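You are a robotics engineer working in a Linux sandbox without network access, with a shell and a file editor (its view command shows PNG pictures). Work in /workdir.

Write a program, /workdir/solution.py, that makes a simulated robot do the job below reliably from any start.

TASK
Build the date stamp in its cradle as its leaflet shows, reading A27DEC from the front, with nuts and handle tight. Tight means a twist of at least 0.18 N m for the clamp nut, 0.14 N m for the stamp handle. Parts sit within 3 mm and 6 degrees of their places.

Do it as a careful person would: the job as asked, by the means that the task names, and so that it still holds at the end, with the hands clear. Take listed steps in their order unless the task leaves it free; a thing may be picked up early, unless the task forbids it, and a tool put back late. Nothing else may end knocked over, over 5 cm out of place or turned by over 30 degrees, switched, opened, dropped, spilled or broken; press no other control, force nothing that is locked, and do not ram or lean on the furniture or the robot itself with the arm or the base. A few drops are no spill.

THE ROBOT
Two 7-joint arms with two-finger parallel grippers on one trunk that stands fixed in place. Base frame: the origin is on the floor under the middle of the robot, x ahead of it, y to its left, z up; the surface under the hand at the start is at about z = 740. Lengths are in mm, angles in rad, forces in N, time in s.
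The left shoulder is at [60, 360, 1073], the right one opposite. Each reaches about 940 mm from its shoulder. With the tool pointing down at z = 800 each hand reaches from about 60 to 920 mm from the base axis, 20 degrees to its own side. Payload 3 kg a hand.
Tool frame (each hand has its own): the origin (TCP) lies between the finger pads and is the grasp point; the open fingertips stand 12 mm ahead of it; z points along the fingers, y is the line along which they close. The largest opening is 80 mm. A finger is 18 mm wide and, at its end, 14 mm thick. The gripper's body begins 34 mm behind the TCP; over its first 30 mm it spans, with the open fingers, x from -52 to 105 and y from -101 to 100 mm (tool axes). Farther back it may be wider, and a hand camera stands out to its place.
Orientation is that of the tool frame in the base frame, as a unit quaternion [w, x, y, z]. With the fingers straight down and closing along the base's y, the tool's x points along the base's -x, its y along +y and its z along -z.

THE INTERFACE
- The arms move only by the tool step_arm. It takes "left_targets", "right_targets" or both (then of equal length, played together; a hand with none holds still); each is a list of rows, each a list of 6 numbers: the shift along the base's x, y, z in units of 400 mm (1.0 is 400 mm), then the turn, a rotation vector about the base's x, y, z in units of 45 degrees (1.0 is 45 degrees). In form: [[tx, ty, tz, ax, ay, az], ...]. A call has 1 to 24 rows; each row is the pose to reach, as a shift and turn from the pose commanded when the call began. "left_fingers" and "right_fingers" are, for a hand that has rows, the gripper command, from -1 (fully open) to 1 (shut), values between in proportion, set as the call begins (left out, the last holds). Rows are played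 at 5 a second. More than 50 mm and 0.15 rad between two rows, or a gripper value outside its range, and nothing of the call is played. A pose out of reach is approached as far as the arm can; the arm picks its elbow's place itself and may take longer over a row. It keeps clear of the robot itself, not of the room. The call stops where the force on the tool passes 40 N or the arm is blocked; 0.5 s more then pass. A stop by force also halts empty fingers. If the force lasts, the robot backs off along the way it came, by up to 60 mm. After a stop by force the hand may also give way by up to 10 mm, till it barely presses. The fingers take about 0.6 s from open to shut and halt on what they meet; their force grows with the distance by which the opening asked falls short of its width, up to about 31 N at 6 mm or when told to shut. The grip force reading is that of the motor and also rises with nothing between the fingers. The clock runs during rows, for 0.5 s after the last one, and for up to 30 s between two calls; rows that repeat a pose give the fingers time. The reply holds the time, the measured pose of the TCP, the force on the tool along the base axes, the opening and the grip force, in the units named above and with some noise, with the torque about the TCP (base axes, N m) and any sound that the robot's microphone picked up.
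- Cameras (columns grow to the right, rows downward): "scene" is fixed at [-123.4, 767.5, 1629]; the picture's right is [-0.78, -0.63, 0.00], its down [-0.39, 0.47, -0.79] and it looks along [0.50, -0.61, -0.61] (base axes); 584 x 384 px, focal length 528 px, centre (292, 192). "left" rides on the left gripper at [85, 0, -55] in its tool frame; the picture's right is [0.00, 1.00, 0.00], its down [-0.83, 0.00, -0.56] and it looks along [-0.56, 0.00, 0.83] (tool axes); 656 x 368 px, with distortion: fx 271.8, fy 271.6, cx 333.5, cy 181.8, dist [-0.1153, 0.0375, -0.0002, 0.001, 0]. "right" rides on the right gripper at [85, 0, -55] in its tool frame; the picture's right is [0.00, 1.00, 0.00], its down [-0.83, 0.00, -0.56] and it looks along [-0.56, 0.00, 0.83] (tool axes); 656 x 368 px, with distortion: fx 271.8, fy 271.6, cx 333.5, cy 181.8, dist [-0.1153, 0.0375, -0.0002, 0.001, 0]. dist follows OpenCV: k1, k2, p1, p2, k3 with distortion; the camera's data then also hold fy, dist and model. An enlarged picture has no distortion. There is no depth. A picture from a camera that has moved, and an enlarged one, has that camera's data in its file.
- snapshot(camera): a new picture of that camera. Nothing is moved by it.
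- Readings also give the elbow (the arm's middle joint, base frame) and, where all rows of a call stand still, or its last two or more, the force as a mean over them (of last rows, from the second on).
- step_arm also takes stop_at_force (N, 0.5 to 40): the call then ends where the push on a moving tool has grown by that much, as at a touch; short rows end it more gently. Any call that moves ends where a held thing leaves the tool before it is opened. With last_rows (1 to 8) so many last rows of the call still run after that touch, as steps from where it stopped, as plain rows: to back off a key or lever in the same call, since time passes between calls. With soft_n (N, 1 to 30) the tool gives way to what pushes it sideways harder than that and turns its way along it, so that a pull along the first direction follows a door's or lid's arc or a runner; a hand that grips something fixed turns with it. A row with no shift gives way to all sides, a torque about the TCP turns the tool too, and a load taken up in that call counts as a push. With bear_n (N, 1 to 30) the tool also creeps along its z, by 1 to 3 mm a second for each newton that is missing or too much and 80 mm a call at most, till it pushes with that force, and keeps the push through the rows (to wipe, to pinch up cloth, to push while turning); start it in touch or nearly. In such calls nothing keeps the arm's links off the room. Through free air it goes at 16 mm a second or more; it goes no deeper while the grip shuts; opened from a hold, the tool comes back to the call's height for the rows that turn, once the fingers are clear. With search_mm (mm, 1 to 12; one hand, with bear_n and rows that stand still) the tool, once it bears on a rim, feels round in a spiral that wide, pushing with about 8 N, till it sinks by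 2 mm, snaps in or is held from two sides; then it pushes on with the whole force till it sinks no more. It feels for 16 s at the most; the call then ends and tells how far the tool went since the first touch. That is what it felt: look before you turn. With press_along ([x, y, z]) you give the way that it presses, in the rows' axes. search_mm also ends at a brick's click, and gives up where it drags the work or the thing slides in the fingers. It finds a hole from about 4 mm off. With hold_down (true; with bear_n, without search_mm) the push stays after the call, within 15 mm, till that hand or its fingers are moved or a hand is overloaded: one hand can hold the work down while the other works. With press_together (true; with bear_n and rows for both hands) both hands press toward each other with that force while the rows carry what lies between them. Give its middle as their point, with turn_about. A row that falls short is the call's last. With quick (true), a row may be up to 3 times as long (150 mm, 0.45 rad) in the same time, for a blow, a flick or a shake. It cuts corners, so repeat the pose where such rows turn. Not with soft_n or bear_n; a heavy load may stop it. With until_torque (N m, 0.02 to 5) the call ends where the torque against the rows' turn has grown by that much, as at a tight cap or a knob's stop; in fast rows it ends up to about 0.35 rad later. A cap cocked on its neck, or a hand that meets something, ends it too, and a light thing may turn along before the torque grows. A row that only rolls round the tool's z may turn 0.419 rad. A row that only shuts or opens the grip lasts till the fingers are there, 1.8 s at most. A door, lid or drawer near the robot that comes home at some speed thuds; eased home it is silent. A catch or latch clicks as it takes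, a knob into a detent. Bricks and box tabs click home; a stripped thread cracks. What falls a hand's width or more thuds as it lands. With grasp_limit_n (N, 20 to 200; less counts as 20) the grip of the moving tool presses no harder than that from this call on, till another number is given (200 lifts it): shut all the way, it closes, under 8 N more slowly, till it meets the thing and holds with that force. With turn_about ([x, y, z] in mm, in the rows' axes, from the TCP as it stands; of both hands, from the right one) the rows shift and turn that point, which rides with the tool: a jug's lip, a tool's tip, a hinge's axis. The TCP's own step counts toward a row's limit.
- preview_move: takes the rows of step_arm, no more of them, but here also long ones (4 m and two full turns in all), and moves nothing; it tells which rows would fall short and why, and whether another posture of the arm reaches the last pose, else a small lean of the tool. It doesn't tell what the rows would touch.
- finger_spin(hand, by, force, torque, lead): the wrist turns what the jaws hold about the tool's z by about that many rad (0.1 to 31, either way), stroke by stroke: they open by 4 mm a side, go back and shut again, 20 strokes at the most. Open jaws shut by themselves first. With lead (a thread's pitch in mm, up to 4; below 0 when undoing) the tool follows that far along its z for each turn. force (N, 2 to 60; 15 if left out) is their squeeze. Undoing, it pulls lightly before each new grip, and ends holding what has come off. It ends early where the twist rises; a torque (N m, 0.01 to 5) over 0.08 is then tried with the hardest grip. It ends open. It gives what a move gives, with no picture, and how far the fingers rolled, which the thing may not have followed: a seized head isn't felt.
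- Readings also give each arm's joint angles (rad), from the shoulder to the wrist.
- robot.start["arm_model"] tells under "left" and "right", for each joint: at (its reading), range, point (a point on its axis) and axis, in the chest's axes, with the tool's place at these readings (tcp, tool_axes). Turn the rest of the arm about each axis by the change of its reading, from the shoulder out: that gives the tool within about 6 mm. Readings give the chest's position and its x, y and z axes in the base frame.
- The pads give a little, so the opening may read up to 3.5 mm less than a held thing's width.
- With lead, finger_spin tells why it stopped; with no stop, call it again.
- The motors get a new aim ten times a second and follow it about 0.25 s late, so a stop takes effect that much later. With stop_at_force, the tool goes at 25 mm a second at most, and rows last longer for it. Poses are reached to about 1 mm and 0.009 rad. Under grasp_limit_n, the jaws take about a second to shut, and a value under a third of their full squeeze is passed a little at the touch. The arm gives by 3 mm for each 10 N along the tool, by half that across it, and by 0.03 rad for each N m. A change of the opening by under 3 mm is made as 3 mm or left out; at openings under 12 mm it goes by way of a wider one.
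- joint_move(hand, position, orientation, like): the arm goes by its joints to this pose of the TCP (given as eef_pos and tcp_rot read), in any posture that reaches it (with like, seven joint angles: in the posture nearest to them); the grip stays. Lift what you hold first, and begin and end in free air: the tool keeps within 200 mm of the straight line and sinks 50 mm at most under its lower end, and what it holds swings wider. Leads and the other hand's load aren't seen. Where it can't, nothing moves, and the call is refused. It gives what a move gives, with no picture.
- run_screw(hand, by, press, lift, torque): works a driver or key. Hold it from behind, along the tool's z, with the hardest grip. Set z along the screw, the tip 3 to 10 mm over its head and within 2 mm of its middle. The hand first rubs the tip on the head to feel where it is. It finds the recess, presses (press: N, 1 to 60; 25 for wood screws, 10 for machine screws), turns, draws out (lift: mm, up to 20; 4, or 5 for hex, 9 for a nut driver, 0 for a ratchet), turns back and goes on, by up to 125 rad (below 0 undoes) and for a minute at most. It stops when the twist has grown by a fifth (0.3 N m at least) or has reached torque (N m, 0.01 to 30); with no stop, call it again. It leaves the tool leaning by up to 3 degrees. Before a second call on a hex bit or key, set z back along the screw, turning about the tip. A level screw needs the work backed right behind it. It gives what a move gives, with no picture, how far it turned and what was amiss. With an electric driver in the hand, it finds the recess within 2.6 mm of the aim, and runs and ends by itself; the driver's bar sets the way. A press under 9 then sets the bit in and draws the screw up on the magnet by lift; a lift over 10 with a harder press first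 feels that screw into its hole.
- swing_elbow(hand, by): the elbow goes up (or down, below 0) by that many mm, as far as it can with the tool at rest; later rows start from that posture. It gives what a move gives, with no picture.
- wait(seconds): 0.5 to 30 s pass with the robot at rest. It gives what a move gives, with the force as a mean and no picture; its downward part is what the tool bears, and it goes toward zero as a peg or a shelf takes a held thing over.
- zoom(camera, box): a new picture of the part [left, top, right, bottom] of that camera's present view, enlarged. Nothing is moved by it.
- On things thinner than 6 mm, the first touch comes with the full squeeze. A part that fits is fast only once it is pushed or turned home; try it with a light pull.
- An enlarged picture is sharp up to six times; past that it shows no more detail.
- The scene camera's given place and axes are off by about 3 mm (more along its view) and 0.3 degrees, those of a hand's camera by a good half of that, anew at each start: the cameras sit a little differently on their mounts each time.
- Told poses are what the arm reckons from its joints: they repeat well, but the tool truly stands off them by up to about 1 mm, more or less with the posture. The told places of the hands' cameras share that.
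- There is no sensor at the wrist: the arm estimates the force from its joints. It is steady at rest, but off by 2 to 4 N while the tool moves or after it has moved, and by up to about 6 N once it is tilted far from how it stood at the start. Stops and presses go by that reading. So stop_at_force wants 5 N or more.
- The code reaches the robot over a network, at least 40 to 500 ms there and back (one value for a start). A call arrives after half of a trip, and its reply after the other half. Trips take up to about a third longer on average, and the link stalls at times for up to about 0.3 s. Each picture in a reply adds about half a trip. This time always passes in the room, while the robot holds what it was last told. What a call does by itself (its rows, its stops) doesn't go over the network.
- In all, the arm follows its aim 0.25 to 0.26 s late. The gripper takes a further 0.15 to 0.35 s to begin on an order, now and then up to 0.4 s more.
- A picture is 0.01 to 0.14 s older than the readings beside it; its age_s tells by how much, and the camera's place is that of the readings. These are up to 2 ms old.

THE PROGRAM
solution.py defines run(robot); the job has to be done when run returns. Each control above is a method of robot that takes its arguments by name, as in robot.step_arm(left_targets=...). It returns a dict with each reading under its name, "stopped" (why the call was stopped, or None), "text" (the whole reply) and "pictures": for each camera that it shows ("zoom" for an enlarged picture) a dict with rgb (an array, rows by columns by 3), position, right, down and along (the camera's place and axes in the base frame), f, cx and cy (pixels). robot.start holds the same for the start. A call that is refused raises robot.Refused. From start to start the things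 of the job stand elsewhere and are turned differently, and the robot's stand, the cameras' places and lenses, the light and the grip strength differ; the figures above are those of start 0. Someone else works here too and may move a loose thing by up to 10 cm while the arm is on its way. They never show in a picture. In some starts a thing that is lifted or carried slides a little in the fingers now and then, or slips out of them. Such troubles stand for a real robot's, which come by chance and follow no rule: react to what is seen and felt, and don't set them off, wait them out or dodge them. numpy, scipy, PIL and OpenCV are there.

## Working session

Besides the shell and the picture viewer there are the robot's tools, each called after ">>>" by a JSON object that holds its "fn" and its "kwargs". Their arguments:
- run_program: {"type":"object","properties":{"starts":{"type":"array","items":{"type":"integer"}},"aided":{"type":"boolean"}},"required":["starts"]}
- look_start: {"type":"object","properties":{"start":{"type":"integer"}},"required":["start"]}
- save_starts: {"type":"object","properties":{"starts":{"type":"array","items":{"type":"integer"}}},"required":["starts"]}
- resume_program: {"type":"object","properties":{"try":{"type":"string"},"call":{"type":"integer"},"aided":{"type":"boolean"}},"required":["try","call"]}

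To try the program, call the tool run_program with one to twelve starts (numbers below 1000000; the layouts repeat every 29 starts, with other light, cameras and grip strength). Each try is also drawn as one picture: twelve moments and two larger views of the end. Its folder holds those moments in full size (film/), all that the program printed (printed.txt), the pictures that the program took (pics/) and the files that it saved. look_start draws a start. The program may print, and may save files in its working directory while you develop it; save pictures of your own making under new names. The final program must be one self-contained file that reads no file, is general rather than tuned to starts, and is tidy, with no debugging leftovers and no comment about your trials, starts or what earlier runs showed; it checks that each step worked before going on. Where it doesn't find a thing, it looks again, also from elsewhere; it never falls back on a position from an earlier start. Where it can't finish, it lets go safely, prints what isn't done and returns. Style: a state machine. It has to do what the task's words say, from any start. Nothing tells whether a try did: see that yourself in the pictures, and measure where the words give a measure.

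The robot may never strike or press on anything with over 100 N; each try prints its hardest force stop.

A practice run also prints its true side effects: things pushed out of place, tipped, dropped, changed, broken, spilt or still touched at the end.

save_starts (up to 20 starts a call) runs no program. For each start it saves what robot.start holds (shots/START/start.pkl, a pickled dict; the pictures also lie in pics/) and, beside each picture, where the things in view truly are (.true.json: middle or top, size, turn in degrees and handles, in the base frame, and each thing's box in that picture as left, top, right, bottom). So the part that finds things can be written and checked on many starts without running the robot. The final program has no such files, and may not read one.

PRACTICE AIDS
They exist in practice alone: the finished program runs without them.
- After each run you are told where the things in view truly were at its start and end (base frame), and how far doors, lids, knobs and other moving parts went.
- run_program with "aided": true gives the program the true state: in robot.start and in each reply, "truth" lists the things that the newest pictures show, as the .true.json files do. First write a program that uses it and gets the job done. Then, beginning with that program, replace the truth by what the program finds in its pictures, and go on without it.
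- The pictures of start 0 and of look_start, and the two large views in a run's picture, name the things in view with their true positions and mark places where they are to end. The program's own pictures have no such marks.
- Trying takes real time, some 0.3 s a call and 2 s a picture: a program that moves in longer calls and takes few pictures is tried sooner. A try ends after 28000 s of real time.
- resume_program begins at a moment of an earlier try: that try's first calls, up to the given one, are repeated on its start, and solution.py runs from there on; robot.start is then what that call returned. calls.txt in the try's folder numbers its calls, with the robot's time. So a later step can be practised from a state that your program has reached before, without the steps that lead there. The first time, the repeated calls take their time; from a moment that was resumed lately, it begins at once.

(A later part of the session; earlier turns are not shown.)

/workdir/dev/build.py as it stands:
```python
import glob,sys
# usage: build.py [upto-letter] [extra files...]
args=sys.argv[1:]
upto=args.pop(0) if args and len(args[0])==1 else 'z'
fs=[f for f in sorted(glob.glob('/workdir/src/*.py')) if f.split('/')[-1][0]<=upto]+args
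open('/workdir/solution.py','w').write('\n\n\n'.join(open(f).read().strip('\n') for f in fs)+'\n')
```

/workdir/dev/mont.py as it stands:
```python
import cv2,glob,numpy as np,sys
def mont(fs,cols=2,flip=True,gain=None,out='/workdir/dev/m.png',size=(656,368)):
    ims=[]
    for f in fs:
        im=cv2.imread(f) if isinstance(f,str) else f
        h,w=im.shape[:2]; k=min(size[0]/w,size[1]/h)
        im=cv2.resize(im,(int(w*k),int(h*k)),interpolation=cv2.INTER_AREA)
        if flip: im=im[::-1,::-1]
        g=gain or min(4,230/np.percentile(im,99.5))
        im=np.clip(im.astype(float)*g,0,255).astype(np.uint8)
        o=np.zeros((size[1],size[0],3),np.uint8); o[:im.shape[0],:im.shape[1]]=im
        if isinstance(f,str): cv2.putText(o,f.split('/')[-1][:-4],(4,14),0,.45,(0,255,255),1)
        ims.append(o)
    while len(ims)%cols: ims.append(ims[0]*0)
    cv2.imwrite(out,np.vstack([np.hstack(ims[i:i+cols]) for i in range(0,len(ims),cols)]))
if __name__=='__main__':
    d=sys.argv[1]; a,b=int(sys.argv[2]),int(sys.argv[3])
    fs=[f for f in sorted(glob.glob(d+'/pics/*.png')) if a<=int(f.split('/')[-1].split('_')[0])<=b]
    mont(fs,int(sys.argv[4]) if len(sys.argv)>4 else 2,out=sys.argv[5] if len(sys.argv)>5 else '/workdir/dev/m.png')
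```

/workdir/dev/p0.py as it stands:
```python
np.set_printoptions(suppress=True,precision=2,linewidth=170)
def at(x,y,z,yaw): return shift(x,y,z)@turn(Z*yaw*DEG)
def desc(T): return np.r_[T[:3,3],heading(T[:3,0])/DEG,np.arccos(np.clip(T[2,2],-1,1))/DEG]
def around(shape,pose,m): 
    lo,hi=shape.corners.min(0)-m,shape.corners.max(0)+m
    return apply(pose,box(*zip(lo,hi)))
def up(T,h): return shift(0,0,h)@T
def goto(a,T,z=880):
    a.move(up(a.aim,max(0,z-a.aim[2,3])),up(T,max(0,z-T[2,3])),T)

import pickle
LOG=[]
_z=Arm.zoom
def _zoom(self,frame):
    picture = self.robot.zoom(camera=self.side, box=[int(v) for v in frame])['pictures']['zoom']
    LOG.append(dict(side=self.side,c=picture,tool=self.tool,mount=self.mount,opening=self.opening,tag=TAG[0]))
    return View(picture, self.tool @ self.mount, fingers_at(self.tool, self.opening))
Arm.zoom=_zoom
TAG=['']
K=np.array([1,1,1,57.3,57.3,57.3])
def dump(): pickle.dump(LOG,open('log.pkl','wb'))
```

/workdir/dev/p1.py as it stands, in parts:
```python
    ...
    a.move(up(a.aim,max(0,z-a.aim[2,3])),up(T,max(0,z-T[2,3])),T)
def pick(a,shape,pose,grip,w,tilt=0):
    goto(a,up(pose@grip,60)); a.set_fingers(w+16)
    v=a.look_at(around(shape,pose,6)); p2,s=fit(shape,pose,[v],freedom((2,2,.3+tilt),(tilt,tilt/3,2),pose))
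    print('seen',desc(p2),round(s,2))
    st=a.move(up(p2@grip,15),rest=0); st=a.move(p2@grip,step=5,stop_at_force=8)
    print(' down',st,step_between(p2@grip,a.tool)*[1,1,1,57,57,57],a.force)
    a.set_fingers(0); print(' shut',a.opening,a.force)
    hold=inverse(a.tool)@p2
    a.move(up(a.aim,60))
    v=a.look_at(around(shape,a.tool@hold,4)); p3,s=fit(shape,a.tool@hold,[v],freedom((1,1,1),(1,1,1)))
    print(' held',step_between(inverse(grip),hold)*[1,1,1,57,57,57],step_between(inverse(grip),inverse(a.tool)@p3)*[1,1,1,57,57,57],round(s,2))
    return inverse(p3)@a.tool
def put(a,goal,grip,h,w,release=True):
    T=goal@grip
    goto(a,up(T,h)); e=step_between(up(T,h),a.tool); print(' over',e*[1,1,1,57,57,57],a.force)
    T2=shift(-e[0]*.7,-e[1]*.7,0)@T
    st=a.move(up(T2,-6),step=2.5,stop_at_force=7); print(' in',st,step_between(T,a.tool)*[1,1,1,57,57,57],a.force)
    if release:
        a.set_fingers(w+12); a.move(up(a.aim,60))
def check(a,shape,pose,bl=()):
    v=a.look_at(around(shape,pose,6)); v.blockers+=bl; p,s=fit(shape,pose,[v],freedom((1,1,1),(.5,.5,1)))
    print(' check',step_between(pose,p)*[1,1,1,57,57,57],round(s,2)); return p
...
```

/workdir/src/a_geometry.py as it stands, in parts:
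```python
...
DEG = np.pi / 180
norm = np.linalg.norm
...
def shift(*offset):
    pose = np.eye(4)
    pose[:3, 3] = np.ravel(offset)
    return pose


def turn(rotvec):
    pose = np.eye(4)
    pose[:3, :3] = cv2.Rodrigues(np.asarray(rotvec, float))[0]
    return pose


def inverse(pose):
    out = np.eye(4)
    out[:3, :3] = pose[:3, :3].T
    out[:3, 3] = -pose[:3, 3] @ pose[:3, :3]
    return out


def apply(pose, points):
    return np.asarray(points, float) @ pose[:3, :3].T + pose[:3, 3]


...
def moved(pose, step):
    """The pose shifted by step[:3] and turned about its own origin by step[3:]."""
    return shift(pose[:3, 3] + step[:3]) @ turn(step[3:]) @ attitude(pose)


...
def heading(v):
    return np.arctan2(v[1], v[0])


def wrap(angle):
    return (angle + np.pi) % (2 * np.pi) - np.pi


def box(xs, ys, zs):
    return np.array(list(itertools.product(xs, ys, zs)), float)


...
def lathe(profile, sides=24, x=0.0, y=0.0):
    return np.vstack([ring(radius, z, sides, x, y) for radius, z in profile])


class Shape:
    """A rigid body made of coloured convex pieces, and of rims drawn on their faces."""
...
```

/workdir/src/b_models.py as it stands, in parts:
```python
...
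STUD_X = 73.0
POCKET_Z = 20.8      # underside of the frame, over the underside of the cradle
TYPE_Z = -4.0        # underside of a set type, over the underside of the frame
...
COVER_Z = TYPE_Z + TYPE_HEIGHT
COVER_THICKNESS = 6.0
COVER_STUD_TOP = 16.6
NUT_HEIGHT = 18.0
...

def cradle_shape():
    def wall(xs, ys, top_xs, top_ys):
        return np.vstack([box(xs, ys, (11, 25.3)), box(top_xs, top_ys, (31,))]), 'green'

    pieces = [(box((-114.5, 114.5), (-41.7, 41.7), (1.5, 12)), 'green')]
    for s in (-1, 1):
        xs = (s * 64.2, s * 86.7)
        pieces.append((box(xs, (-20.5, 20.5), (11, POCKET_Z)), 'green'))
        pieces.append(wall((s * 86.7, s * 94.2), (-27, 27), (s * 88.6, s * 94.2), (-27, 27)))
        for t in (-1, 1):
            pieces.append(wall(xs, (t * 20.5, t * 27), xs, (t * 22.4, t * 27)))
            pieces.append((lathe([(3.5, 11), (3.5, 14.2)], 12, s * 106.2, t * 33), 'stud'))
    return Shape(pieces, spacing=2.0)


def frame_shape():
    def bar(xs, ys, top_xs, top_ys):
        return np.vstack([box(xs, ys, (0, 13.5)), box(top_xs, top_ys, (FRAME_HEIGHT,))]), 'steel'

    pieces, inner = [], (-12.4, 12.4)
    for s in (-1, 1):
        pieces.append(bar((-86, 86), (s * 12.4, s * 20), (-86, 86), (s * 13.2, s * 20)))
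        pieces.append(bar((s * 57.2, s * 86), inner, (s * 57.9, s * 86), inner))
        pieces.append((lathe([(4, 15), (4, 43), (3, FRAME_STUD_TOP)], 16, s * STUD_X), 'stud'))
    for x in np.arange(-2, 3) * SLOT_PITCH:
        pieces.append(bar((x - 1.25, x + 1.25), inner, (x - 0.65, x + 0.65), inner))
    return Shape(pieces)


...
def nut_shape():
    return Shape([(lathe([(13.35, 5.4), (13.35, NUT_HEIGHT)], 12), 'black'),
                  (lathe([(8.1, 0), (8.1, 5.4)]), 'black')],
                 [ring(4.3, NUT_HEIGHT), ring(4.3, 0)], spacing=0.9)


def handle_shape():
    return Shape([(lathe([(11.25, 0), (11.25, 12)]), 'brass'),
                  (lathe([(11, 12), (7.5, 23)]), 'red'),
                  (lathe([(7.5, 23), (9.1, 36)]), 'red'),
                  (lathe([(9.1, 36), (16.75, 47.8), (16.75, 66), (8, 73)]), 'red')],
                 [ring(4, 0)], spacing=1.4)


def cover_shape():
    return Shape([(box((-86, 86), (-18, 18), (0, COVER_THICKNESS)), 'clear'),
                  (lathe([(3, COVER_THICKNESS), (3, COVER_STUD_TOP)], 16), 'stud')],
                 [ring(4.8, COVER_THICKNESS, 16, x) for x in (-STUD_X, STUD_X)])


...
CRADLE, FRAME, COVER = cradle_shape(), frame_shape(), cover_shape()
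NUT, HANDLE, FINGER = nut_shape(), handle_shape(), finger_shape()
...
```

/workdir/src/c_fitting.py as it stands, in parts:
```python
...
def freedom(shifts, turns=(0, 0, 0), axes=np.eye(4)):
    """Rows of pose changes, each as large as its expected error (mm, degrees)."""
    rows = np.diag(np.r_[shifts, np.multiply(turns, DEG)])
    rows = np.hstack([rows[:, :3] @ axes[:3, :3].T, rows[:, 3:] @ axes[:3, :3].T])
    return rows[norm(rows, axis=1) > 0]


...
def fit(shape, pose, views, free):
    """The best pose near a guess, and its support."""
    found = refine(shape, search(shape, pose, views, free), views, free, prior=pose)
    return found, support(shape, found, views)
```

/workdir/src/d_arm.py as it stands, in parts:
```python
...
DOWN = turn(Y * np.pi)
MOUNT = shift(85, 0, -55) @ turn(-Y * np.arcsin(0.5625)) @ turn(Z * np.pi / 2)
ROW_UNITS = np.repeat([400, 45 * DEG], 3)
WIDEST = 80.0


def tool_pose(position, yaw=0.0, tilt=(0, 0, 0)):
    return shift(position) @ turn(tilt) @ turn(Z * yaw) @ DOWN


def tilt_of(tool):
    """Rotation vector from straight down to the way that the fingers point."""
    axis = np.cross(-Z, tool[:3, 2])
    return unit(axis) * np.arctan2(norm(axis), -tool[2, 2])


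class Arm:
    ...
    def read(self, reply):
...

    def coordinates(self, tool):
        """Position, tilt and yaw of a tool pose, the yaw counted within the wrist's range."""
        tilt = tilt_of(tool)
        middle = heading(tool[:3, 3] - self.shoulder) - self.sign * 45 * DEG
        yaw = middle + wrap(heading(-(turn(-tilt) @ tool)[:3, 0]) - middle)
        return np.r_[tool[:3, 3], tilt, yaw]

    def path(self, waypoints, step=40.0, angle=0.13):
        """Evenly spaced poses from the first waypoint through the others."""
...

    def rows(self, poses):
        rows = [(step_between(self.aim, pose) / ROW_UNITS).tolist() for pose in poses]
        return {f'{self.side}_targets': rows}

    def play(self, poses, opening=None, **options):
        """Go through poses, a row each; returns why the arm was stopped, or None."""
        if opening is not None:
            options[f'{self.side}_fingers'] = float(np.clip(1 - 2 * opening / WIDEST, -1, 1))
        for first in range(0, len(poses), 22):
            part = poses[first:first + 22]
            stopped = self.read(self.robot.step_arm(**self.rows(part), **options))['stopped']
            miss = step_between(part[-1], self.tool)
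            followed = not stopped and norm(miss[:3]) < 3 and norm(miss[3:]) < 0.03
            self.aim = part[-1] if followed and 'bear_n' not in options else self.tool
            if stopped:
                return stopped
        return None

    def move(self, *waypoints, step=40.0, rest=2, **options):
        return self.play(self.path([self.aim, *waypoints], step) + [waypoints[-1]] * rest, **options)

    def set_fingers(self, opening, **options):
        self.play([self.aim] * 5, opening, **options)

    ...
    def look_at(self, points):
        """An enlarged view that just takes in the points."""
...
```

View /workdir/dev/m.png

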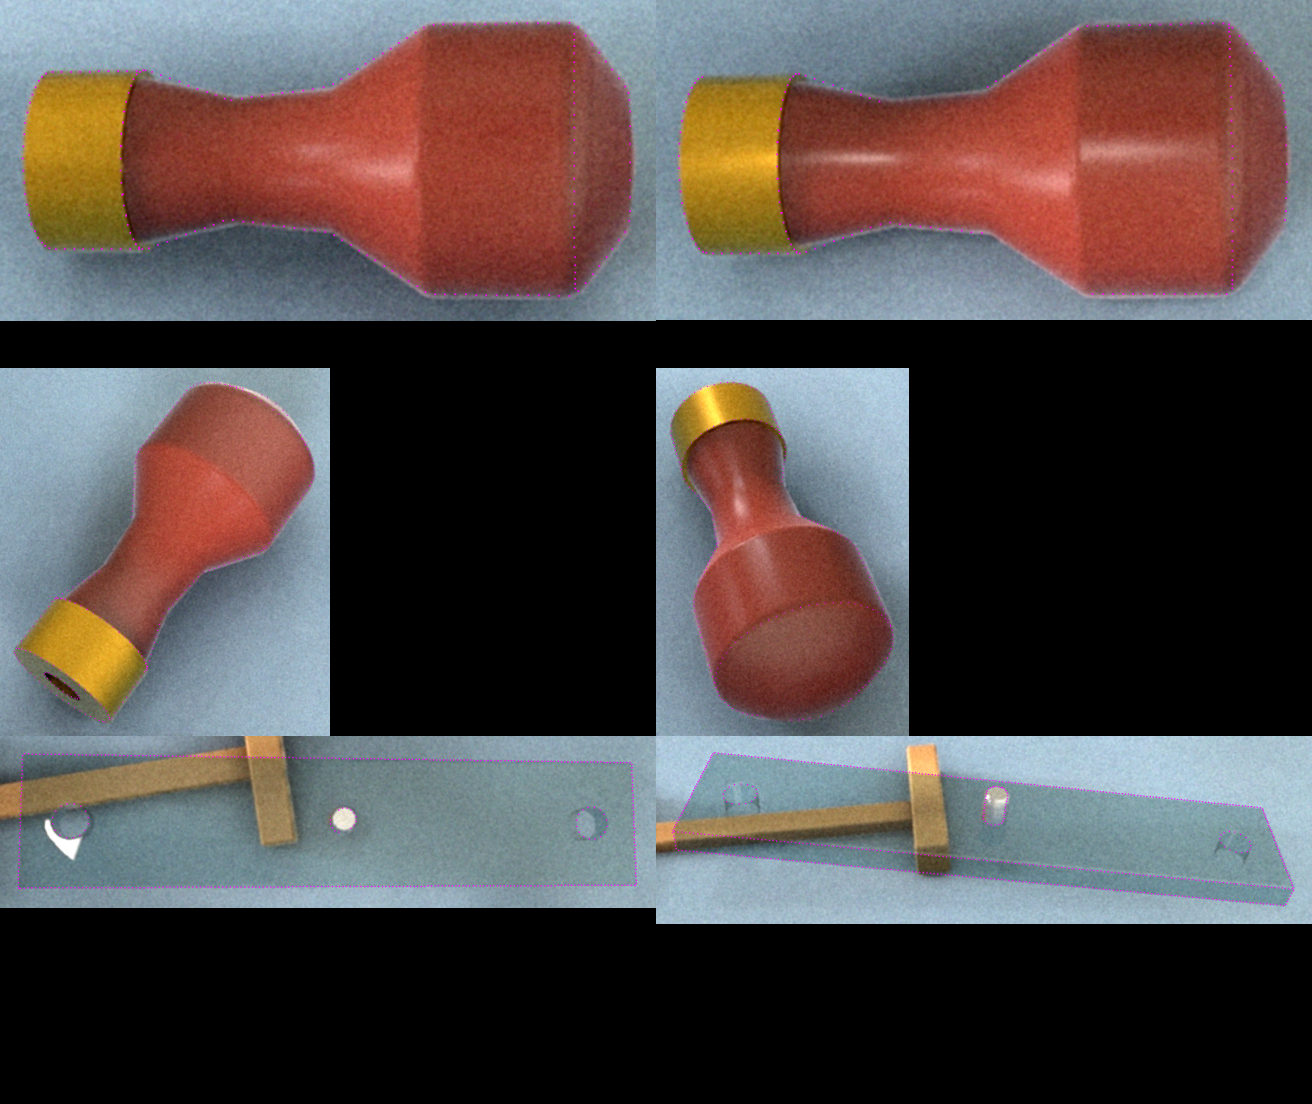

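```bash
cd /workdir && python3 - <<'E'
s=open('src/b_models.py').read()
a=s.index('def cradle_shape'); b=s.index('def frame_shape')
s=s[:a]+'''def cradle_shape():
    def wall(xs, ys, top_xs, top_ys):
        return np.vstack([box(xs, ys, (9, 24.5)), box(top_xs, top_ys, (30,))]), 'green'

    pieces = [(box((-114, 114), (-41.5, 41.5), (0, 11.4)), 'green')]
    for s in (-1, 1):
        xs = (s * 64, s * 86.4)
        pieces.append((box(xs, (-20.4, 20.4), (9, POCKET_Z)), 'green'))
        pieces.append(wall((s * 86.4, s * 93.9), (-27, 27), (s * 88.4, s * 93.9), (-27, 27)))
        for t in (-1, 1):
            pieces.append(wall(xs, (t * 20.4, t * 27), xs, (t * 22.4, t * 27)))
            pieces.append((lathe([(3.5, 9), (3.5, 13.2)], 12, s * 106, t * 33), 'stud'))
    return Shape(pieces, spacing=2.0)


'''+s[b:]
s=s.replace('POCKET_Z = 20.8 ','POCKET_Z = 20.0 ').replace('COVER_THICKNESS = 6.0','COVER_THICKNESS = 7.0').replace('COVER_STUD_TOP = 16.6','COVER_STUD_TOP = 17.0')
s=s.replace('(13.35, 5.4), (13.35, NUT_HEIGHT)','(13.5, 6), (13.5, NUT_HEIGHT)').replace('(8.1, 0), (8.1, 5.4)','(8, 0), (8, 6)')
s=s.replace('(11, 12), (7.5, 23)','(11.25, 12), (7.5, 23)').replace('(16.75, 47.8), (16.75, 66), (8, 73)','(16.55, 48), (16.55, 65.8), (8.3, 72.2)')
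s=s.replace('(3, COVER_STUD_TOP)], 16)','(3, 16.4), (2.4, COVER_STUD_TOP)], 16)')
open('src/b_models.py','w').write(s)
s=open('dev/p1.py').read()
s=s[s.index('def pick'):].replace('(2,2,.3+tilt)','(2,2,1+tilt)').replace("' down',st,","' down',bool(st),").replace("' in',st,","' in',bool(st),")
s=s.replace("    st=a.move(up(T2,-6)","    TAG[0]=('over',goal); a.look_at(apply(goal,box((-100,100),(-30,30),(0,30))) if w>35 else apply(goal,box((-15,15),(-15,15),(-5,h+20))))\n    st=a.move(up(T2,-6)")
open('dev/p1a.py','w').write(s[:s.index('def run')])
open('dev/p3.py','w').write(s[s.index('def run'):]+'''
    print('cover')
    g=pick(R,COVER,shift(557,-459,759)@turn(Z*113*DEG)@turn(-Y*7*DEG)@shift(0,0,-8.5)@turn(Z*np.pi),shift(0,0,13)@turn(Z*np.pi)@DOWN,36,2)
    G=F@shift(0,0,COVER_Z); put(R,G,g,22,36); check(R,COVER,G)
    print('nut')
    g=pick(R,NUT,at(628,-234.4,740,10.5),shift(0,0,18)@turn(-Z*15*DEG)@DOWN,26)
    G=F@shift(73,0,COVER_Z+7)@turn(Z*105*DEG); put(R,G,g,16,26,False)
    print(repr(F)); dump()
''')
E
python3 dev/build.py d dev/p0.py dev/p1a.py dev/p3.py
```

```text
(no output)
```

>>> {"fn": "run_program", "kwargs": {"starts": [0]}}

```text
start 0: the program ran to its end; ended at 247 s after 144 calls; force stops 0; side effects: none; picture: runs/011_start0/film.png
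truly, at the start (base frame, mm): type frame middle [476.0, -179.0, 762.0], turned 81.0 degrees; letter a type middle [723.0, 314.0, 756.0], turned -130.0 degrees; figure two type middle [520.0, 26.0, 756.0], turned -26.0 degrees; figure seven type middle [448.0, -22.0, 756.0], turned 172.0 degrees; letter d type middle [726.0, 161.0, 756.0], turned -143.0 degrees; letter e type middle [455.0, 88.0, 756.0], turned 67.0 degrees; letter c type middle [542.0, -143.0, 756.0], turned 112.0 degrees; clear cover middle [557.0, -459.0, 759.0], turned 113.0 degrees; clamp nut middle [724.0, -193.0, 749.0], turned 29.0 degrees; clamp nut middle [628.0, -234.0, 749.0], turned -110.0 degrees; stamp handle middle [790.0, -415.0, 755.0], turned 85.0 degrees; cover rest middle [540.0, -388.0, 746.0], turned -58.0 degrees; letter b type middle [640.0, 230.0, 762.0], turned -90.0 degrees; figure four type middle [520.0, 170.0, 762.0], turned -90.0 degrees; figure three type middle [520.0, 210.0, 762.0], turned -90.0 degrees; letter holder middle [640.0, 190.0, 749.0], turned -90.0 degrees
truly, at the end (base frame, mm): type frame middle [635.0, -75.0, 782.0], turned 90.0 degrees; letter a type middle [635.0, -26.0, 772.0], turned -90.0 degrees; figure two type middle [635.0, -46.0, 772.0], turned -90.0 degrees; figure seven type middle [635.0, -66.0, 772.0], turned -90.0 degrees; letter d type middle [635.0, -85.0, 772.0], turned -89.0 degrees; letter e type middle [635.0, -104.0, 772.0], turned -89.0 degrees; letter c type middle [636.0, -124.0, 772.0], turned -90.0 degrees; clear cover middle [636.0, -75.0, 796.0], turned 90.0 degrees; clamp nut middle [724.0, -193.0, 749.0], turned 29.0 degrees; clamp nut middle [628.0, -233.0, 749.0], turned -117.0 degrees; stamp handle middle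 [790.0, -415.0, 755.0], turned 85.0 degrees; date stamp leaflet middle [894.0, -80.0, 873.0], turned -79.0 degrees; figure four type middle [520.0, 170.0, 762.0], turned -90.0 degrees; letter holder middle [640.0, 190.0, 749.0], turned -90.0 degrees; figure holder middle [520.0, 190.0, 749.0], turned -90.0 degrees; figure three type middle [520.0, 210.0, 762.0], turned -90.0 degrees
0.81 -0.06 -0.05 -0.12 -0.11 -0.52] [0.2 0.  0.3]
 shut 23.1 [0.  0.  0.4]
 held [-0.71  0.34 -0.05 -0.11  0.12 -0.52] [-0.76  0.13  0.07 -0.14 -0.14 -0.28] 0.81
 over [-0.22  0.36 -0.17  0.03 -0.19 -0.26] [ 0.3  0.  -0.7]
 in True [-0.22 -0.34 -0.57  0.03 -0.19 -0.26] [-0.2 -0.1  0.3]
 check [-0.13 -0.23 -0.48  0.03  0.01 -0.16] 0.75
D
seen [ 726.26  161.71  740.43 -142.89    0.  ] 0.79
 down False [-0.16  0.19  0.37  0.18  0.18  0.23] [-1.3 -1.9 -0.7]
 shut 23.1 [-1.3 -1.8 -0.6]
 held [-0.03  0.47  0.37 -0.25  0.04  0.23] [ 0.06  0.3  -0.33 -0.74 -0.14  0.27] 0.88
 over [-0.32  0.42  0.11 -0.17  0.13  0.32] [-0.9 -2.4  0.1]
 in True [ 0.38  0.52  0.21 -0.17  0.13  0.32] [-1.3 -0.5 -0.3]
 check [ 0.27  0.29  0.45 -0.04  0.08  0.19] 0.83
E
seen [455.15  88.71 739.69  67.23   0.  ] 0.83
 down False [0.15 0.19 0.01 0.22 0.28 0.34] [ 1.7  0.3 -0.5]
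 shut 23.1 [ 2.   0.1 -0.7]
 held [ 0.29 -0.14  0.01  0.35  0.09  0.34] [ 0.19 -0.04 -0.37  0.14 -0.05  0.36] 0.87
 over [-0.48  0.31 -0.66 -0.17 -0.2   0.47] [ 1.2 -0.8 -1.1]
 in True [ 0.02  0.21 -0.86 -0.17 -0.2   0.47] [ 0.3 -0.6 -0.8]
 check [-0.38  0.91 -0.05 -0.1  -0.02  0.19] 0.7
C
seen [ 541.63 -143.34  739.82  111.73    0.  ] 0.77
 down False [-0.13 -0.16 -0.32 -0.12  0.22  0.03] [-0.1  0.   1.1]
 shut 23.1 [-0.3 -0.2  1. ]
 held [ 0.08  0.42 -0.32 -0.25  0.03  0.03] [-0.2   0.17 -0.66 -0.3  -0.04  0.07] 0.86
 over [-0.53 -0.44 -0.19 -0.08 -0.04 -0.29] [ 0.6 -0.3 -2.2]
 in True [ 0.27  0.16 -0.79 -0.08 -0.04 -0.29] [ 0.2  0.8 -0.1]
 check [ 0.51 -0.62 -0.12  0.07  0.04 -0.04] 0.8
cover
seen [ 556.04 -458.24  750.98  -67.3     6.92] 0.61
 down False [-0.41  0.19  0.11 -0.14  0.31  0.14] [ 1.2 -0.9  0.6]
 shut 35.3 [ 0.7 -0.5  0.1]
 held [ 0.24 -0.23 -0.52  0.1   0.02  0.18] [ 0.6   0.11 -1.13 -0.05  0.17  0.1 ] 0.57
 over [-0.28  0.06 -0.18 -0.05 -0.04  0.16] [ 0.7 -0.7 -2. ]
 in True [ 0.52 -0.34  0.12 -0.05 -0.04  0.16] [ 1.3 -1.2 -0.9]
 check [ 0.29 -0.4  -0.97  0.26  0.01 -0.13] 0.52
nut
seen [ 628.06 -233.99  740.24   10.51    0.  ] 0.73
 down True [-0.06  0.39 10.36  0.57 -0.14  0.13] [ 0.8  0.7 -1.9]
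 shut 24.1 [ 1.4  1.2 -1.7]
 held [-0.41 -0.11 10.96  0.12  0.11 -0.21] [-0.44 -0.09 10.93  0.12  0.12 -0.21] 0.02
 over [ 0.24  0.38  0.11  0.04 -0.35 -0.2 ] [ 1.4  0.5 -1.1]
 in False [ 0.04 -0.12 -5.99  0.04 -0.35 -0.2 ] [ 0.6  0.7 -0.7]
array([[  0.  ,   1.  ,   0.  , 634.97],
       [ -1.  ,   0.  ,   0.  , -75.06],
       [  0.  ,  -0.  ,   1.  , 760.91],
       [  0.  ,   0.  ,   0.  ,   1.  ]])
```

```bash
cd /workdir && tail -16 runs/011_start0/calls.txt | tr '\n' ';'; cat > dev/p4.py <<'E'
def say(a,r):
    print([l for l in r['text'].split('\n') if not l.startswith(('left_','right_','chest','clock'))], a.tool[:3,3], desc(a.tool)[3:], a.opening, a.force, a.torque, r['clock'])
def run(robot):
    R=Arm(robot,'right'); R.mount=moved(MOUNT,np.array([1.25,-2.27,-0.59,-0.05,0.,0.06])/K)
    F=at(635.1,-75.06,760.7,-90)
    g=pick(R,NUT,at(628,-233.4,740,3.5),shift(0,0,18)@turn(Z*75*DEG)@DOWN,26)
    G=F@shift(73,0,COVER_Z+7)@turn(Z*15*DEG); put(R,G,g,16,26,False)
    def pic(): 
        v=R.look_at(around(NUT,up(G,4),14)); p,s=fit(NUT,R.tool@inverse(g),[v],freedom((1,1,2),(2,2,15))); print('nut',(inverse(G)@p)[:3,3],desc(p)[3:],round(s,2))
    pic()
    for by in (3,6,31,31):
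        r=R.read(robot.finger_spin(hand='right',by=by,lead=1.25,torque=.25)); R.aim=R.tool; say(R,r); pic()
E
python3 dev/build.py d dev/p0.py dev/p1a.py dev/p4.py
```

```text
129 223.6 s zoom;130 226.9 s step_arm;131 228.7 s step_arm;132 230.1 s step_arm;133 230.2 s zoom;134 234.5 s step_arm;135 236.5 s step_arm;136 236.6 s zoom;137 237.7 s step_arm;138 238.9 s step_arm;139 240.9 s step_arm;140 241.8 s step_arm;141 241.9 s zoom;142 244.2 s step_arm;143 244.3 s zoom;144 247.2 s step_arm;
```

>>> {"fn": "resume_program", "kwargs": {"try": "011_start0", "call": 144}}

```text
start 0: the program ran to its end; ended at 439 s after 21 calls; force stops 0; side effects: none; picture: runs/012_start0/film.png
truly, at the start (base frame, mm): type frame middle [476.0, -179.0, 762.0], turned 81.0 degrees; letter a type middle [723.0, 314.0, 756.0], turned -130.0 degrees; figure two type middle [520.0, 26.0, 756.0], turned -26.0 degrees; figure seven type middle [448.0, -22.0, 756.0], turned 172.0 degrees; letter d type middle [726.0, 161.0, 756.0], turned -143.0 degrees; letter e type middle [455.0, 88.0, 756.0], turned 67.0 degrees; letter c type middle [542.0, -143.0, 756.0], turned 112.0 degrees; clear cover middle [557.0, -459.0, 759.0], turned 113.0 degrees; clamp nut middle [724.0, -193.0, 749.0], turned 29.0 degrees; clamp nut middle [628.0, -234.0, 749.0], turned -110.0 degrees; stamp handle middle [790.0, -415.0, 755.0], turned 85.0 degrees; cover rest middle [540.0, -388.0, 746.0], turned -58.0 degrees; letter b type middle [640.0, 230.0, 762.0], turned -90.0 degrees; figure four type middle [520.0, 170.0, 762.0], turned -90.0 degrees; figure three type middle [520.0, 210.0, 762.0], turned -90.0 degrees; letter holder middle [640.0, 190.0, 749.0], turned -90.0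 degrees
truly, at the end (base frame, mm): type frame middle [635.0, -75.0, 782.0], turned 90.0 degrees; letter a type middle [635.0, -26.0, 772.0], turned -90.0 degrees; figure two type middle [634.0, -46.0, 772.0], turned -90.0 degrees; figure seven type middle [634.0, -65.0, 772.0], turned -90.0 degrees; letter d type middle [634.0, -85.0, 772.0], turned -90.0 degrees; letter e type middle [634.0, -104.0, 772.0], turned -90.0 degrees; letter c type middle [634.0, -124.0, 772.0], turned -90.0 degrees; clear cover middle [634.0, -76.0, 802.0], turned 90.0 degrees; clamp nut middle [724.0, -193.0, 749.0], turned 29.0 degrees; clamp nut middle [635.0, -148.0, 804.0], turned -68.0 degrees; stamp handle middle [790.0, -415.0, 755.0], turned 85.0 degrees; date stamp leaflet middle [894.0, -80.0, 873.0], turned -79.0 degrees; cover rest middle [540.0, -388.0, 746.0], turned -58.0 degrees; figure four type middle [520.0, 170.0, 762.0], turned -90.0 degrees; letter holder middle [640.0, 190.0, 749.0], turned -90.0 degrees; figure holder middle [520.0, 190.0, 749.0], turned -90.0 degrees
seen [ 628.28 -233.1   740.33    3.15    0.  ] 0.78
 down False [ 0.02 -0.1   0.17 -0.41 -0.04  0.16] [ 0.9  0.1 -0.5]
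 shut 25.2 [ 0.9  0.1 -0.3]
 held [-0.32  0.1   0.26 -0.12 -0.39  0.16] [-0.34 -0.03  0.15  0.04 -0.29  0.21] 0.73
 over [-0.15 -0.06  0.05 -0.04  0.05  0.59] [ 2.2 -0.3 -1.3]
 in True [-0.05 -0.26  8.05 -0.04  0.17  0.02] [ 1.5 -0.6 -0.1]
nut [ 0.24 -0.14  8.01] [-75.69   0.28] 0.76
['fingers rolled: 3.002', 'strokes: 3'] [ 635.1 -149.1  820.9] [128.3  179.53] 39.5 [ 0.3  0.5 -1.6] [-0.01  0.01  0.02] 282.7
nut [ 0.62 -0.46  6.94] [-128.52    0.18] 0.77
['fingers rolled: 6.004', 'strokes: 3'] [ 635.4 -147.6  819.9] [144.36 179.17] 41.3 [ 1.3  1.  -0.6] [-0.11  0.18  0.1 ] 311.5
nut [-0.13  0.44  6.26] [-112.29    0.14] 0.79
['fingers rolled: 17.104', 'strokes: 6'] [ 635.3 -148.   817.7] [ 64.11 179.89] 41.3 [ 0.9  0.2 -2. ] [ 0.07  0.05 -0.07] 376.0
nut [ 0.13 -0.39  3.05] [169.79   0.18] 0.74
['fingers rolled: 15.708', 'strokes: 6'] [ 634.2 -147.7  815.5] [ 63.85 179.66] 41.3 [ 0.8 -0.6 -1.3] [0.13 0.01 0.  ] 438.8
nut [-0.44 -0.75 -0.43] [171.42   0.08] 0.74
```

```bash
cd /workdir && python3 -c "
import sys,glob; sys.path.insert(0,'dev')
from mont import mont
mont(sorted(glob.glob('runs/012_start0/pics/*_zoom.png'))[-6:],3,size=(500,284))"; tail -5 runs/012_start0/calls.txt
```

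```text
161 311.6 s zoom
162 376.0 s finger_spin
163 376.1 s zoom
164 438.8 s finger_spin
165 438.9 s zoom
```

View /workdir/dev/m.png

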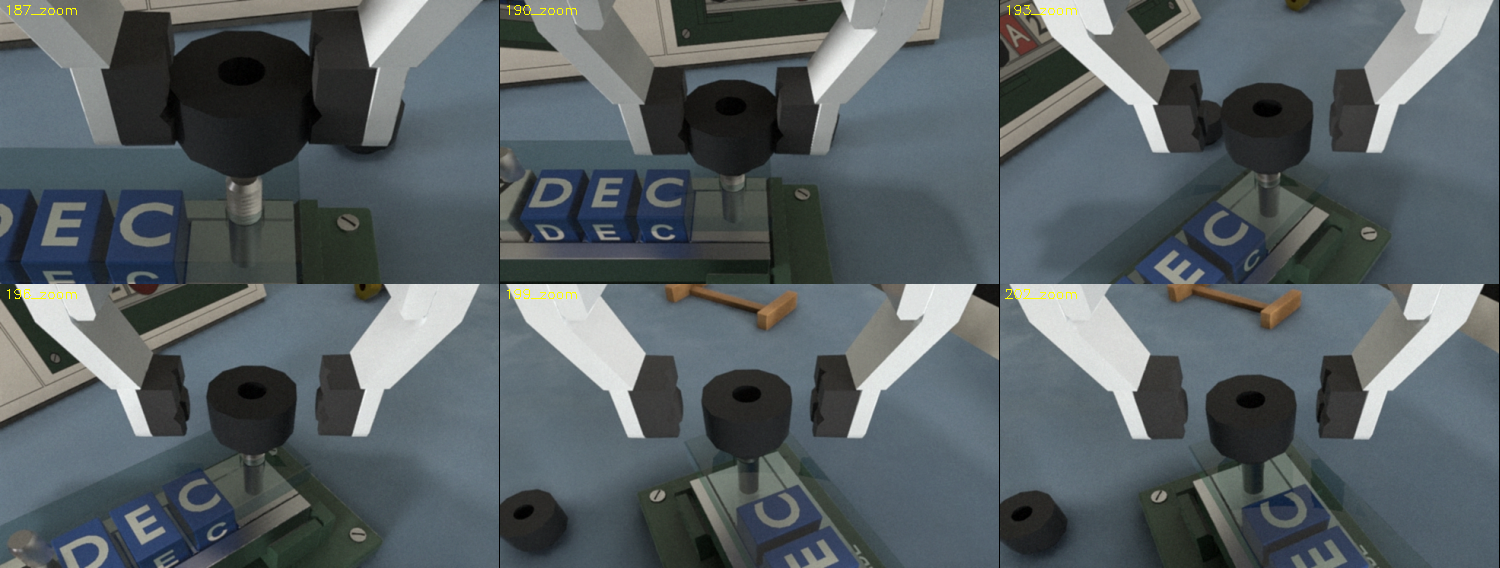

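```bash
cd /workdir && cat > dev/p5.py <<'E'
def say(a,r):
    print([l for l in r['text'].split('\n') if not l.startswith(('left_','right_','chest','clock'))], a.tool[:3,3], desc(a.tool)[3:], a.opening, a.force, a.torque, r['clock'],[k for k in r if not k.startswith(('left_','right_','chest','clock'))])
def run(robot):
    R=Arm(robot,'right'); R.mount=moved(MOUNT,np.array([1.25,-2.27,-0.59,-0.05,0.,0.06])/K)
    F=at(635.1,-75.06,760.7,-90); G=F@shift(73,0,COVER_Z+7)
    T=R.aim
    def over():
        goto(R,tool_pose((600,-75,850),0,-Y*25*DEG),860); v=R.look_at(around(FRAME,F,20))
        p,s=fit(NUT,G,[v],freedom((1,1,2),(2,2,15))); print('nut',(inverse(G)@p)[:3,3],round(s,2))
        p,s=fit(FRAME,F,[v],freedom((1,1,1),(1,1,1))); print('frame',desc(p),round(s,2))
        p,s=fit(COVER,up(F,31),[v],freedom((1,1,3),(4,1,1))); print('cover',desc(p),round(s,2))
    over(); goto(R,T,860)
    r=R.read(robot.finger_spin(hand='right',by=12,lead=1.25,torque=.25)); R.aim=R.tool; say(R,r)
    over()
E
python3 dev/build.py d dev/p0.py dev/p1a.py dev/p5.py
```

```text
(no output)
```

>>> {"fn": "resume_program", "kwargs": {"try": "012_start0", "call": 165}}

```text
start 0: the program crashed; ended at 441 s after 3 calls; force stops 0; side effects: none; picture: runs/013_start0/film.png
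truly, at the start (base frame, mm): type frame middle [476.0, -179.0, 762.0], turned 81.0 degrees; letter a type middle [723.0, 314.0, 756.0], turned -130.0 degrees; figure two type middle [520.0, 26.0, 756.0], turned -26.0 degrees; figure seven type middle [448.0, -22.0, 756.0], turned 172.0 degrees; letter d type middle [726.0, 161.0, 756.0], turned -143.0 degrees; letter e type middle [455.0, 88.0, 756.0], turned 67.0 degrees; letter c type middle [542.0, -143.0, 756.0], turned 112.0 degrees; clear cover middle [557.0, -459.0, 759.0], turned 113.0 degrees; clamp nut middle [724.0, -193.0, 749.0], turned 29.0 degrees; clamp nut middle [628.0, -234.0, 749.0], turned -110.0 degrees; stamp handle middle [790.0, -415.0, 755.0], turned 85.0 degrees; cover rest middle [540.0, -388.0, 746.0], turned -58.0 degrees; letter b type middle [640.0, 230.0, 762.0], turned -90.0 degrees; figure four type middle [520.0, 170.0, 762.0], turned -90.0 degrees; figure three type middle [520.0, 210.0, 762.0], turned -90.0 degrees; letter holder middle [640.0, 190.0, 749.0], turned -90.0 degrees
truly, at the end (base frame, mm): type frame middle [635.0, -75.0, 782.0], turned 90.0 degrees; letter a type middle [635.0, -26.0, 772.0], turned -90.0 degrees; figure two type middle [634.0, -46.0, 772.0], turned -90.0 degrees; figure seven type middle [634.0, -65.0, 772.0], turned -90.0 degrees; letter d type middle [634.0, -85.0, 772.0], turned -90.0 degrees; letter e type middle [634.0, -104.0, 772.0], turned -90.0 degrees; letter c type middle [634.0, -124.0, 772.0], turned -90.0 degrees; clear cover middle [634.0, -76.0, 802.0], turned 90.0 degrees; clamp nut middle [724.0, -193.0, 749.0], turned 29.0 degrees; clamp nut middle [635.0, -148.0, 804.0], turned -68.0 degrees; stamp handle middle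 [790.0, -415.0, 755.0], turned 85.0 degrees; date stamp leaflet middle [894.0, -80.0, 873.0], turned -79.0 degrees; cover rest middle [540.0, -388.0, 746.0], turned -58.0 degrees; figure four type middle [520.0, 170.0, 762.0], turned -90.0 degrees; letter holder middle [640.0, 190.0, 749.0], turned -90.0 degrees; figure three type middle [520.0, 210.0, 762.0], turned -90.0 degrees
Traceback (most recent call last):
  File "solution.py", line 672, in run
    over(); goto(R,T,860)
    ~~~~^^
  File "solution.py", line 668, in over
    goto(R,tool_pose((600,-75,850),0,-Y*25*DEG),860); v=R.look_at(around(FRAME,F,20))
    ~~~~^^^^^^^^^^^^^^^^^^^^^^^^^^^^^^^^^^^^^^^^^^^^
  File "solution.py", line 621, in goto
    a.move(up(a.aim,max(0,z-a.aim[2,3])),up(T,max(0,z-T[2,3])),T)
    ~~~~~~^^^^^^^^^^^^^^^^^^^^^^^^^^^^^^^^^^^^^^^^^^^^^^^^^^^^^^^
  File "solution.py", line 568, in move
    return self.play(self.path([self.aim, *waypoints], step) + [waypoints[-1]] * rest, **options)
           ~~~~~~~~~^^^^^^^^^^^^^^^^^^^^^^^^^^^^^^^^^^^^^^^^^^^^^^^^^^^^^^^^^^^^^^^^^^^^^^^^^^^^^
  File "solution.py", line 559, in play
    stopped = self.read(self.robot.step_arm(**self.rows(part), **options))['stopped']
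                        ~~~~~~~~~~~~~~~~~~~^^^^^^^^^^^^^^^^^^^^^^^^^^^^^^
Refused: row 1 steps farther than a row can; nothing moved
```

```bash
cd /workdir && python3 - <<'E'
s=open('src/d_arm.py').read()
a=s.index('    def coordinates'); b=s.index('    def rows')
s=s[:a]+'''    def coordinates(self, tool, roll=ROLL_MIDDLE):
        """Position, tilt and yaw of a tool pose; the yaw is the one nearest to a wrist angle."""
        tilt = tilt_of(tool)
        near = heading(tool[:3, 3] - self.shoulder) + self.sign * roll
        return np.r_[tool[:3, 3], tilt, near + wrap(heading(-(turn(-tilt) @ tool)[:3, 0]) - near)]

    def path(self, waypoints, step=40.0, angle=0.13):
        """Evenly spaced poses through the waypoints, turning the way that the wrist allows."""
        poses, a = [], self.coordinates(self.aim, self.joints[6])
        for waypoint in waypoints:
            b = self.coordinates(waypoint)
            if abs(wrap(b[6] - a[6])) < 0.3:
                b[6] = a[6] + wrap(b[6] - a[6])
            count = int(np.ceil(max(norm(b[:3] - a[:3]) / step, norm(b[3:] - a[3:]) / angle, 1)))
            poses += [tool_pose(c[:3], c[6], c[3:6]) for c in np.linspace(a, b, count + 1)[1:]]
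            a = b
        return poses

'''+s[b:]
s=s.replace("WIDEST = 80.0\n","WIDEST = 80.0\nROLL_MIDDLE = -45 * DEG   # middle of the last joint's range\n")
s=s.replace("self.path([self.aim, *waypoints]","self.path(waypoints")
s=s.replace('''            followed = not stopped and norm(miss[:3]) < 3 and norm(miss[3:]) < 0.03
            self.aim = part[-1] if followed and 'bear_n' not in options else self.tool
            if stopped:
                return stopped
''','''            if stopped or norm(miss[:3]) > 8 or norm(miss[3:]) > 0.06:
                self.aim = self.tool
                return stopped or 'fell short'
            self.aim = part[-1]
''')
open('src/d_arm.py','w').write(s)
E
python3 dev/build.py d dev/p0.py dev/p1a.py dev/p5.py
```

```text
(no output)
```

>>> {"fn": "resume_program", "kwargs": {"try": "012_start0", "call": 165}}

```text
start 0: the program ran to its end; ended at 476 s after 8 calls; force stops 0; side effects: none; picture: runs/014_start0/film.png
truly, at the start (base frame, mm): type frame middle [476.0, -179.0, 762.0], turned 81.0 degrees; letter a type middle [723.0, 314.0, 756.0], turned -130.0 degrees; figure two type middle [520.0, 26.0, 756.0], turned -26.0 degrees; figure seven type middle [448.0, -22.0, 756.0], turned 172.0 degrees; letter d type middle [726.0, 161.0, 756.0], turned -143.0 degrees; letter e type middle [455.0, 88.0, 756.0], turned 67.0 degrees; letter c type middle [542.0, -143.0, 756.0], turned 112.0 degrees; clear cover middle [557.0, -459.0, 759.0], turned 113.0 degrees; clamp nut middle [724.0, -193.0, 749.0], turned 29.0 degrees; clamp nut middle [628.0, -234.0, 749.0], turned -110.0 degrees; stamp handle middle [790.0, -415.0, 755.0], turned 85.0 degrees; cover rest middle [540.0, -388.0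, 746.0], turned -58.0 degrees; letter b type middle [640.0, 230.0, 762.0], turned -90.0 degrees; figure four type middle [520.0, 170.0, 762.0], turned -90.0 degrees; figure three type middle [520.0, 210.0, 762.0], turned -90.0 degrees; letter holder middle [640.0, 190.0, 749.0], turned -90.0 degrees
truly, at the end (base frame, mm): type frame middle [635.0, -75.0, 782.0], turned 90.0 degrees; letter a type middle [635.0, -27.0, 772.0], turned -90.0 degrees; figure two type middle [635.0, -46.0, 772.0], turned -90.0 degrees; figure seven type middle [635.0, -66.0, 772.0], turned -90.0 degrees; letter d type middle [635.0, -85.0, 772.0], turned -90.0 degrees; letter e type middle [635.0, -105.0, 772.0], turned -90.0 degrees; letter c type middle [635.0, -124.0, 772.0], turned -90.0 degrees; clear cover middle [635.0, -77.0, 805.0], turned 90.0 degrees; clamp nut middle [724.0, -193.0, 749.0], turned 29.0 degrees; clamp nut middle [635.0, -148.0, 804.0], turned 155.0 degrees; stamp handle middle [790.0, -415.0, 755.0], turned 85.0 degrees; figure four type middle [520.0, 170.0, 762.0], turned -90.0 degrees; letter holder middle [640.0, 190.0, 749.0], turned -90.0 degrees; date stamp leaflet middle [894.0, -80.0, 873.0], turned -79.0 degrees; figure holder middle [520.0, 190.0, 749.0], turned -90.0 degrees; figure three type middle [520.0, 210.0, 762.0], turned -90.0 degrees
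nut [ 0.08 -0.19 -0.9 ] 0.74
frame [634.18 -74.85 760.14 -90.01   0.55] 0.5
cover [634.44 -74.94 794.04 -89.78   5.82] 0.49
['fingers rolled: 2.967', 'strokes: 3', 'stopped: the twist at the wrist rose to the torque asked for'] [ 634.5 -148.3  814.8] [-56.21 180.  ] 41.6 [ 1.6  0.3 -1.7] [ 0.06  0.18 -0.07] 470.3 ['stopped', 'text', 'fingers rolled', 'strokes', 'pictures']
nut [ 0.42 -0.25 -1.04] 0.76
frame [634.61 -75.4  760.43 -90.23   0.59] 0.5
cover [635.23 -74.76 794.64 -89.78   4.27] 0.38
```

```bash
cd /workdir && python3 -c "
import sys,glob; sys.path.insert(0,'dev')
from mont import mont
mont(sorted(glob.glob('runs/014_start0/pics/*_zoom.png'))[-2:],2)"
```

```text
(no output)
```

View /workdir/dev/m.png

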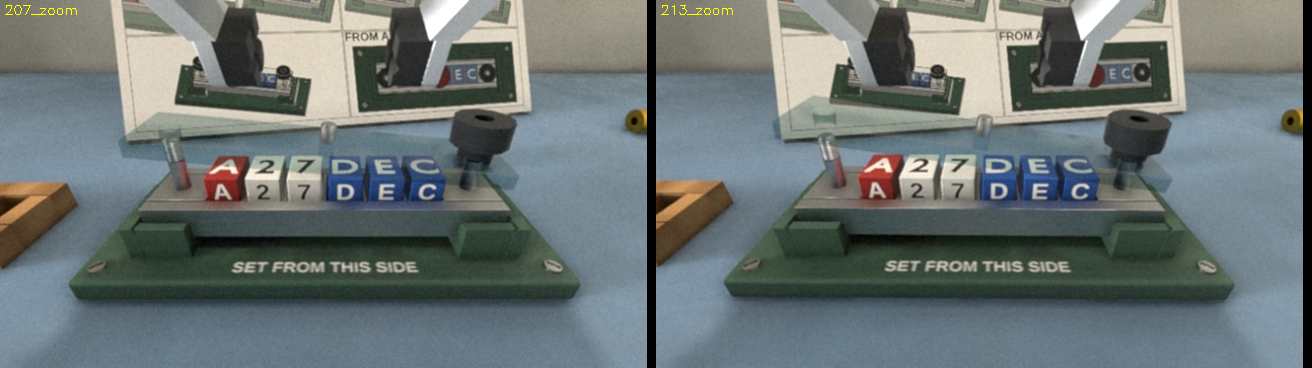

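```bash
cd /workdir && cat > dev/p6.py <<'E'
def extra(r): return [l for l in r['text'].split('\n') if not l.startswith(('left','right','chest','clock'))]
def run(robot):
    R=Arm(robot,'right'); R.mount=moved(MOUNT,np.array([1.25,-2.27,-0.59,-0.05,0.,0.06])/K)
    F=at(635.0,-75.06,760.6,-90); G1=F@shift(73,0,COVER_Z+7); G2=F@shift(-73,0,COVER_Z+7)
    def nut(G):
        P=shift(R.tool[:3,3]-[0,0,18]); v=R.look_at(around(NUT,P,8))
        p,s=max((fit(NUT,P@turn(Z*a),[v],freedom((1,1,1.5),(.5,.5,8))) for a in (0,.26)),key=lambda r:r[1]); return np.r_[(inverse(G)@p)[:3,3],desc(p)[3]%30,s]
    def spin(G,by,**k):
        r=R.read(robot.finger_spin(hand='right',by=by,lead=1.25,**k)); R.aim=R.tool; n=nut(G); print(extra(r),n,round(R.joints[6],2),R.tool[2,3],r['clock']); return n
    def to(G,h): goto(R,tool_pose(G[:3,3]+[0,0,h+18]),850)
    h1=spin(G1,8)[2]
    g=pick(R,NUT,at(724,-193,740,29),shift(0,0,18)@turn(Z*15*DEG)@DOWN,26)
    put(R,G2@turn(Z*75*DEG),g,16,26,False)
    h2=8
    while h2>1.2: h2=spin(G2,min(31,(h2-.6)/1.25*6.28))[2]
    to(G1,h1); h1=spin(G1,max(.2,(h1-.1)*5))[2]
    to(G2,h2); h2=spin(G2,12)[2]
    to(G1,h1); h1=spin(G1,6,torque=.25)[2]
    to(G2,h2); h2=spin(G2,6,torque=.25)[2]
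    n=nut(G2); R.move(tool_pose(apply(G2,n[:3])+[0,0,18],(n[3]+15+90)*DEG))
    def tq(n=8):
        t=[]
        for _ in range(n): r=R.read(robot.wait(seconds=.5)); t.append(R.torque[2])
        return np.array([np.mean(t),np.std(t)])*100
    R.move(R.aim@turn(Z*30*DEG)); print('free',tq())
    R.set_fingers(0,grasp_limit_n=200); print('shut',tq(),R.opening,nut(G2))
    for i in range(16):
        T=R.aim@turn(Z*.04); r=R.read(robot.step_arm(**R.rows([T,T]))); R.aim=T
        print(i,extra(r),tq(5),round(desc(R.tool)[3],1),R.opening,nut(G2)[2:])
E
python3 dev/build.py d dev/p0.py dev/p1a.py dev/p6.py
```

```text
(no output)
```

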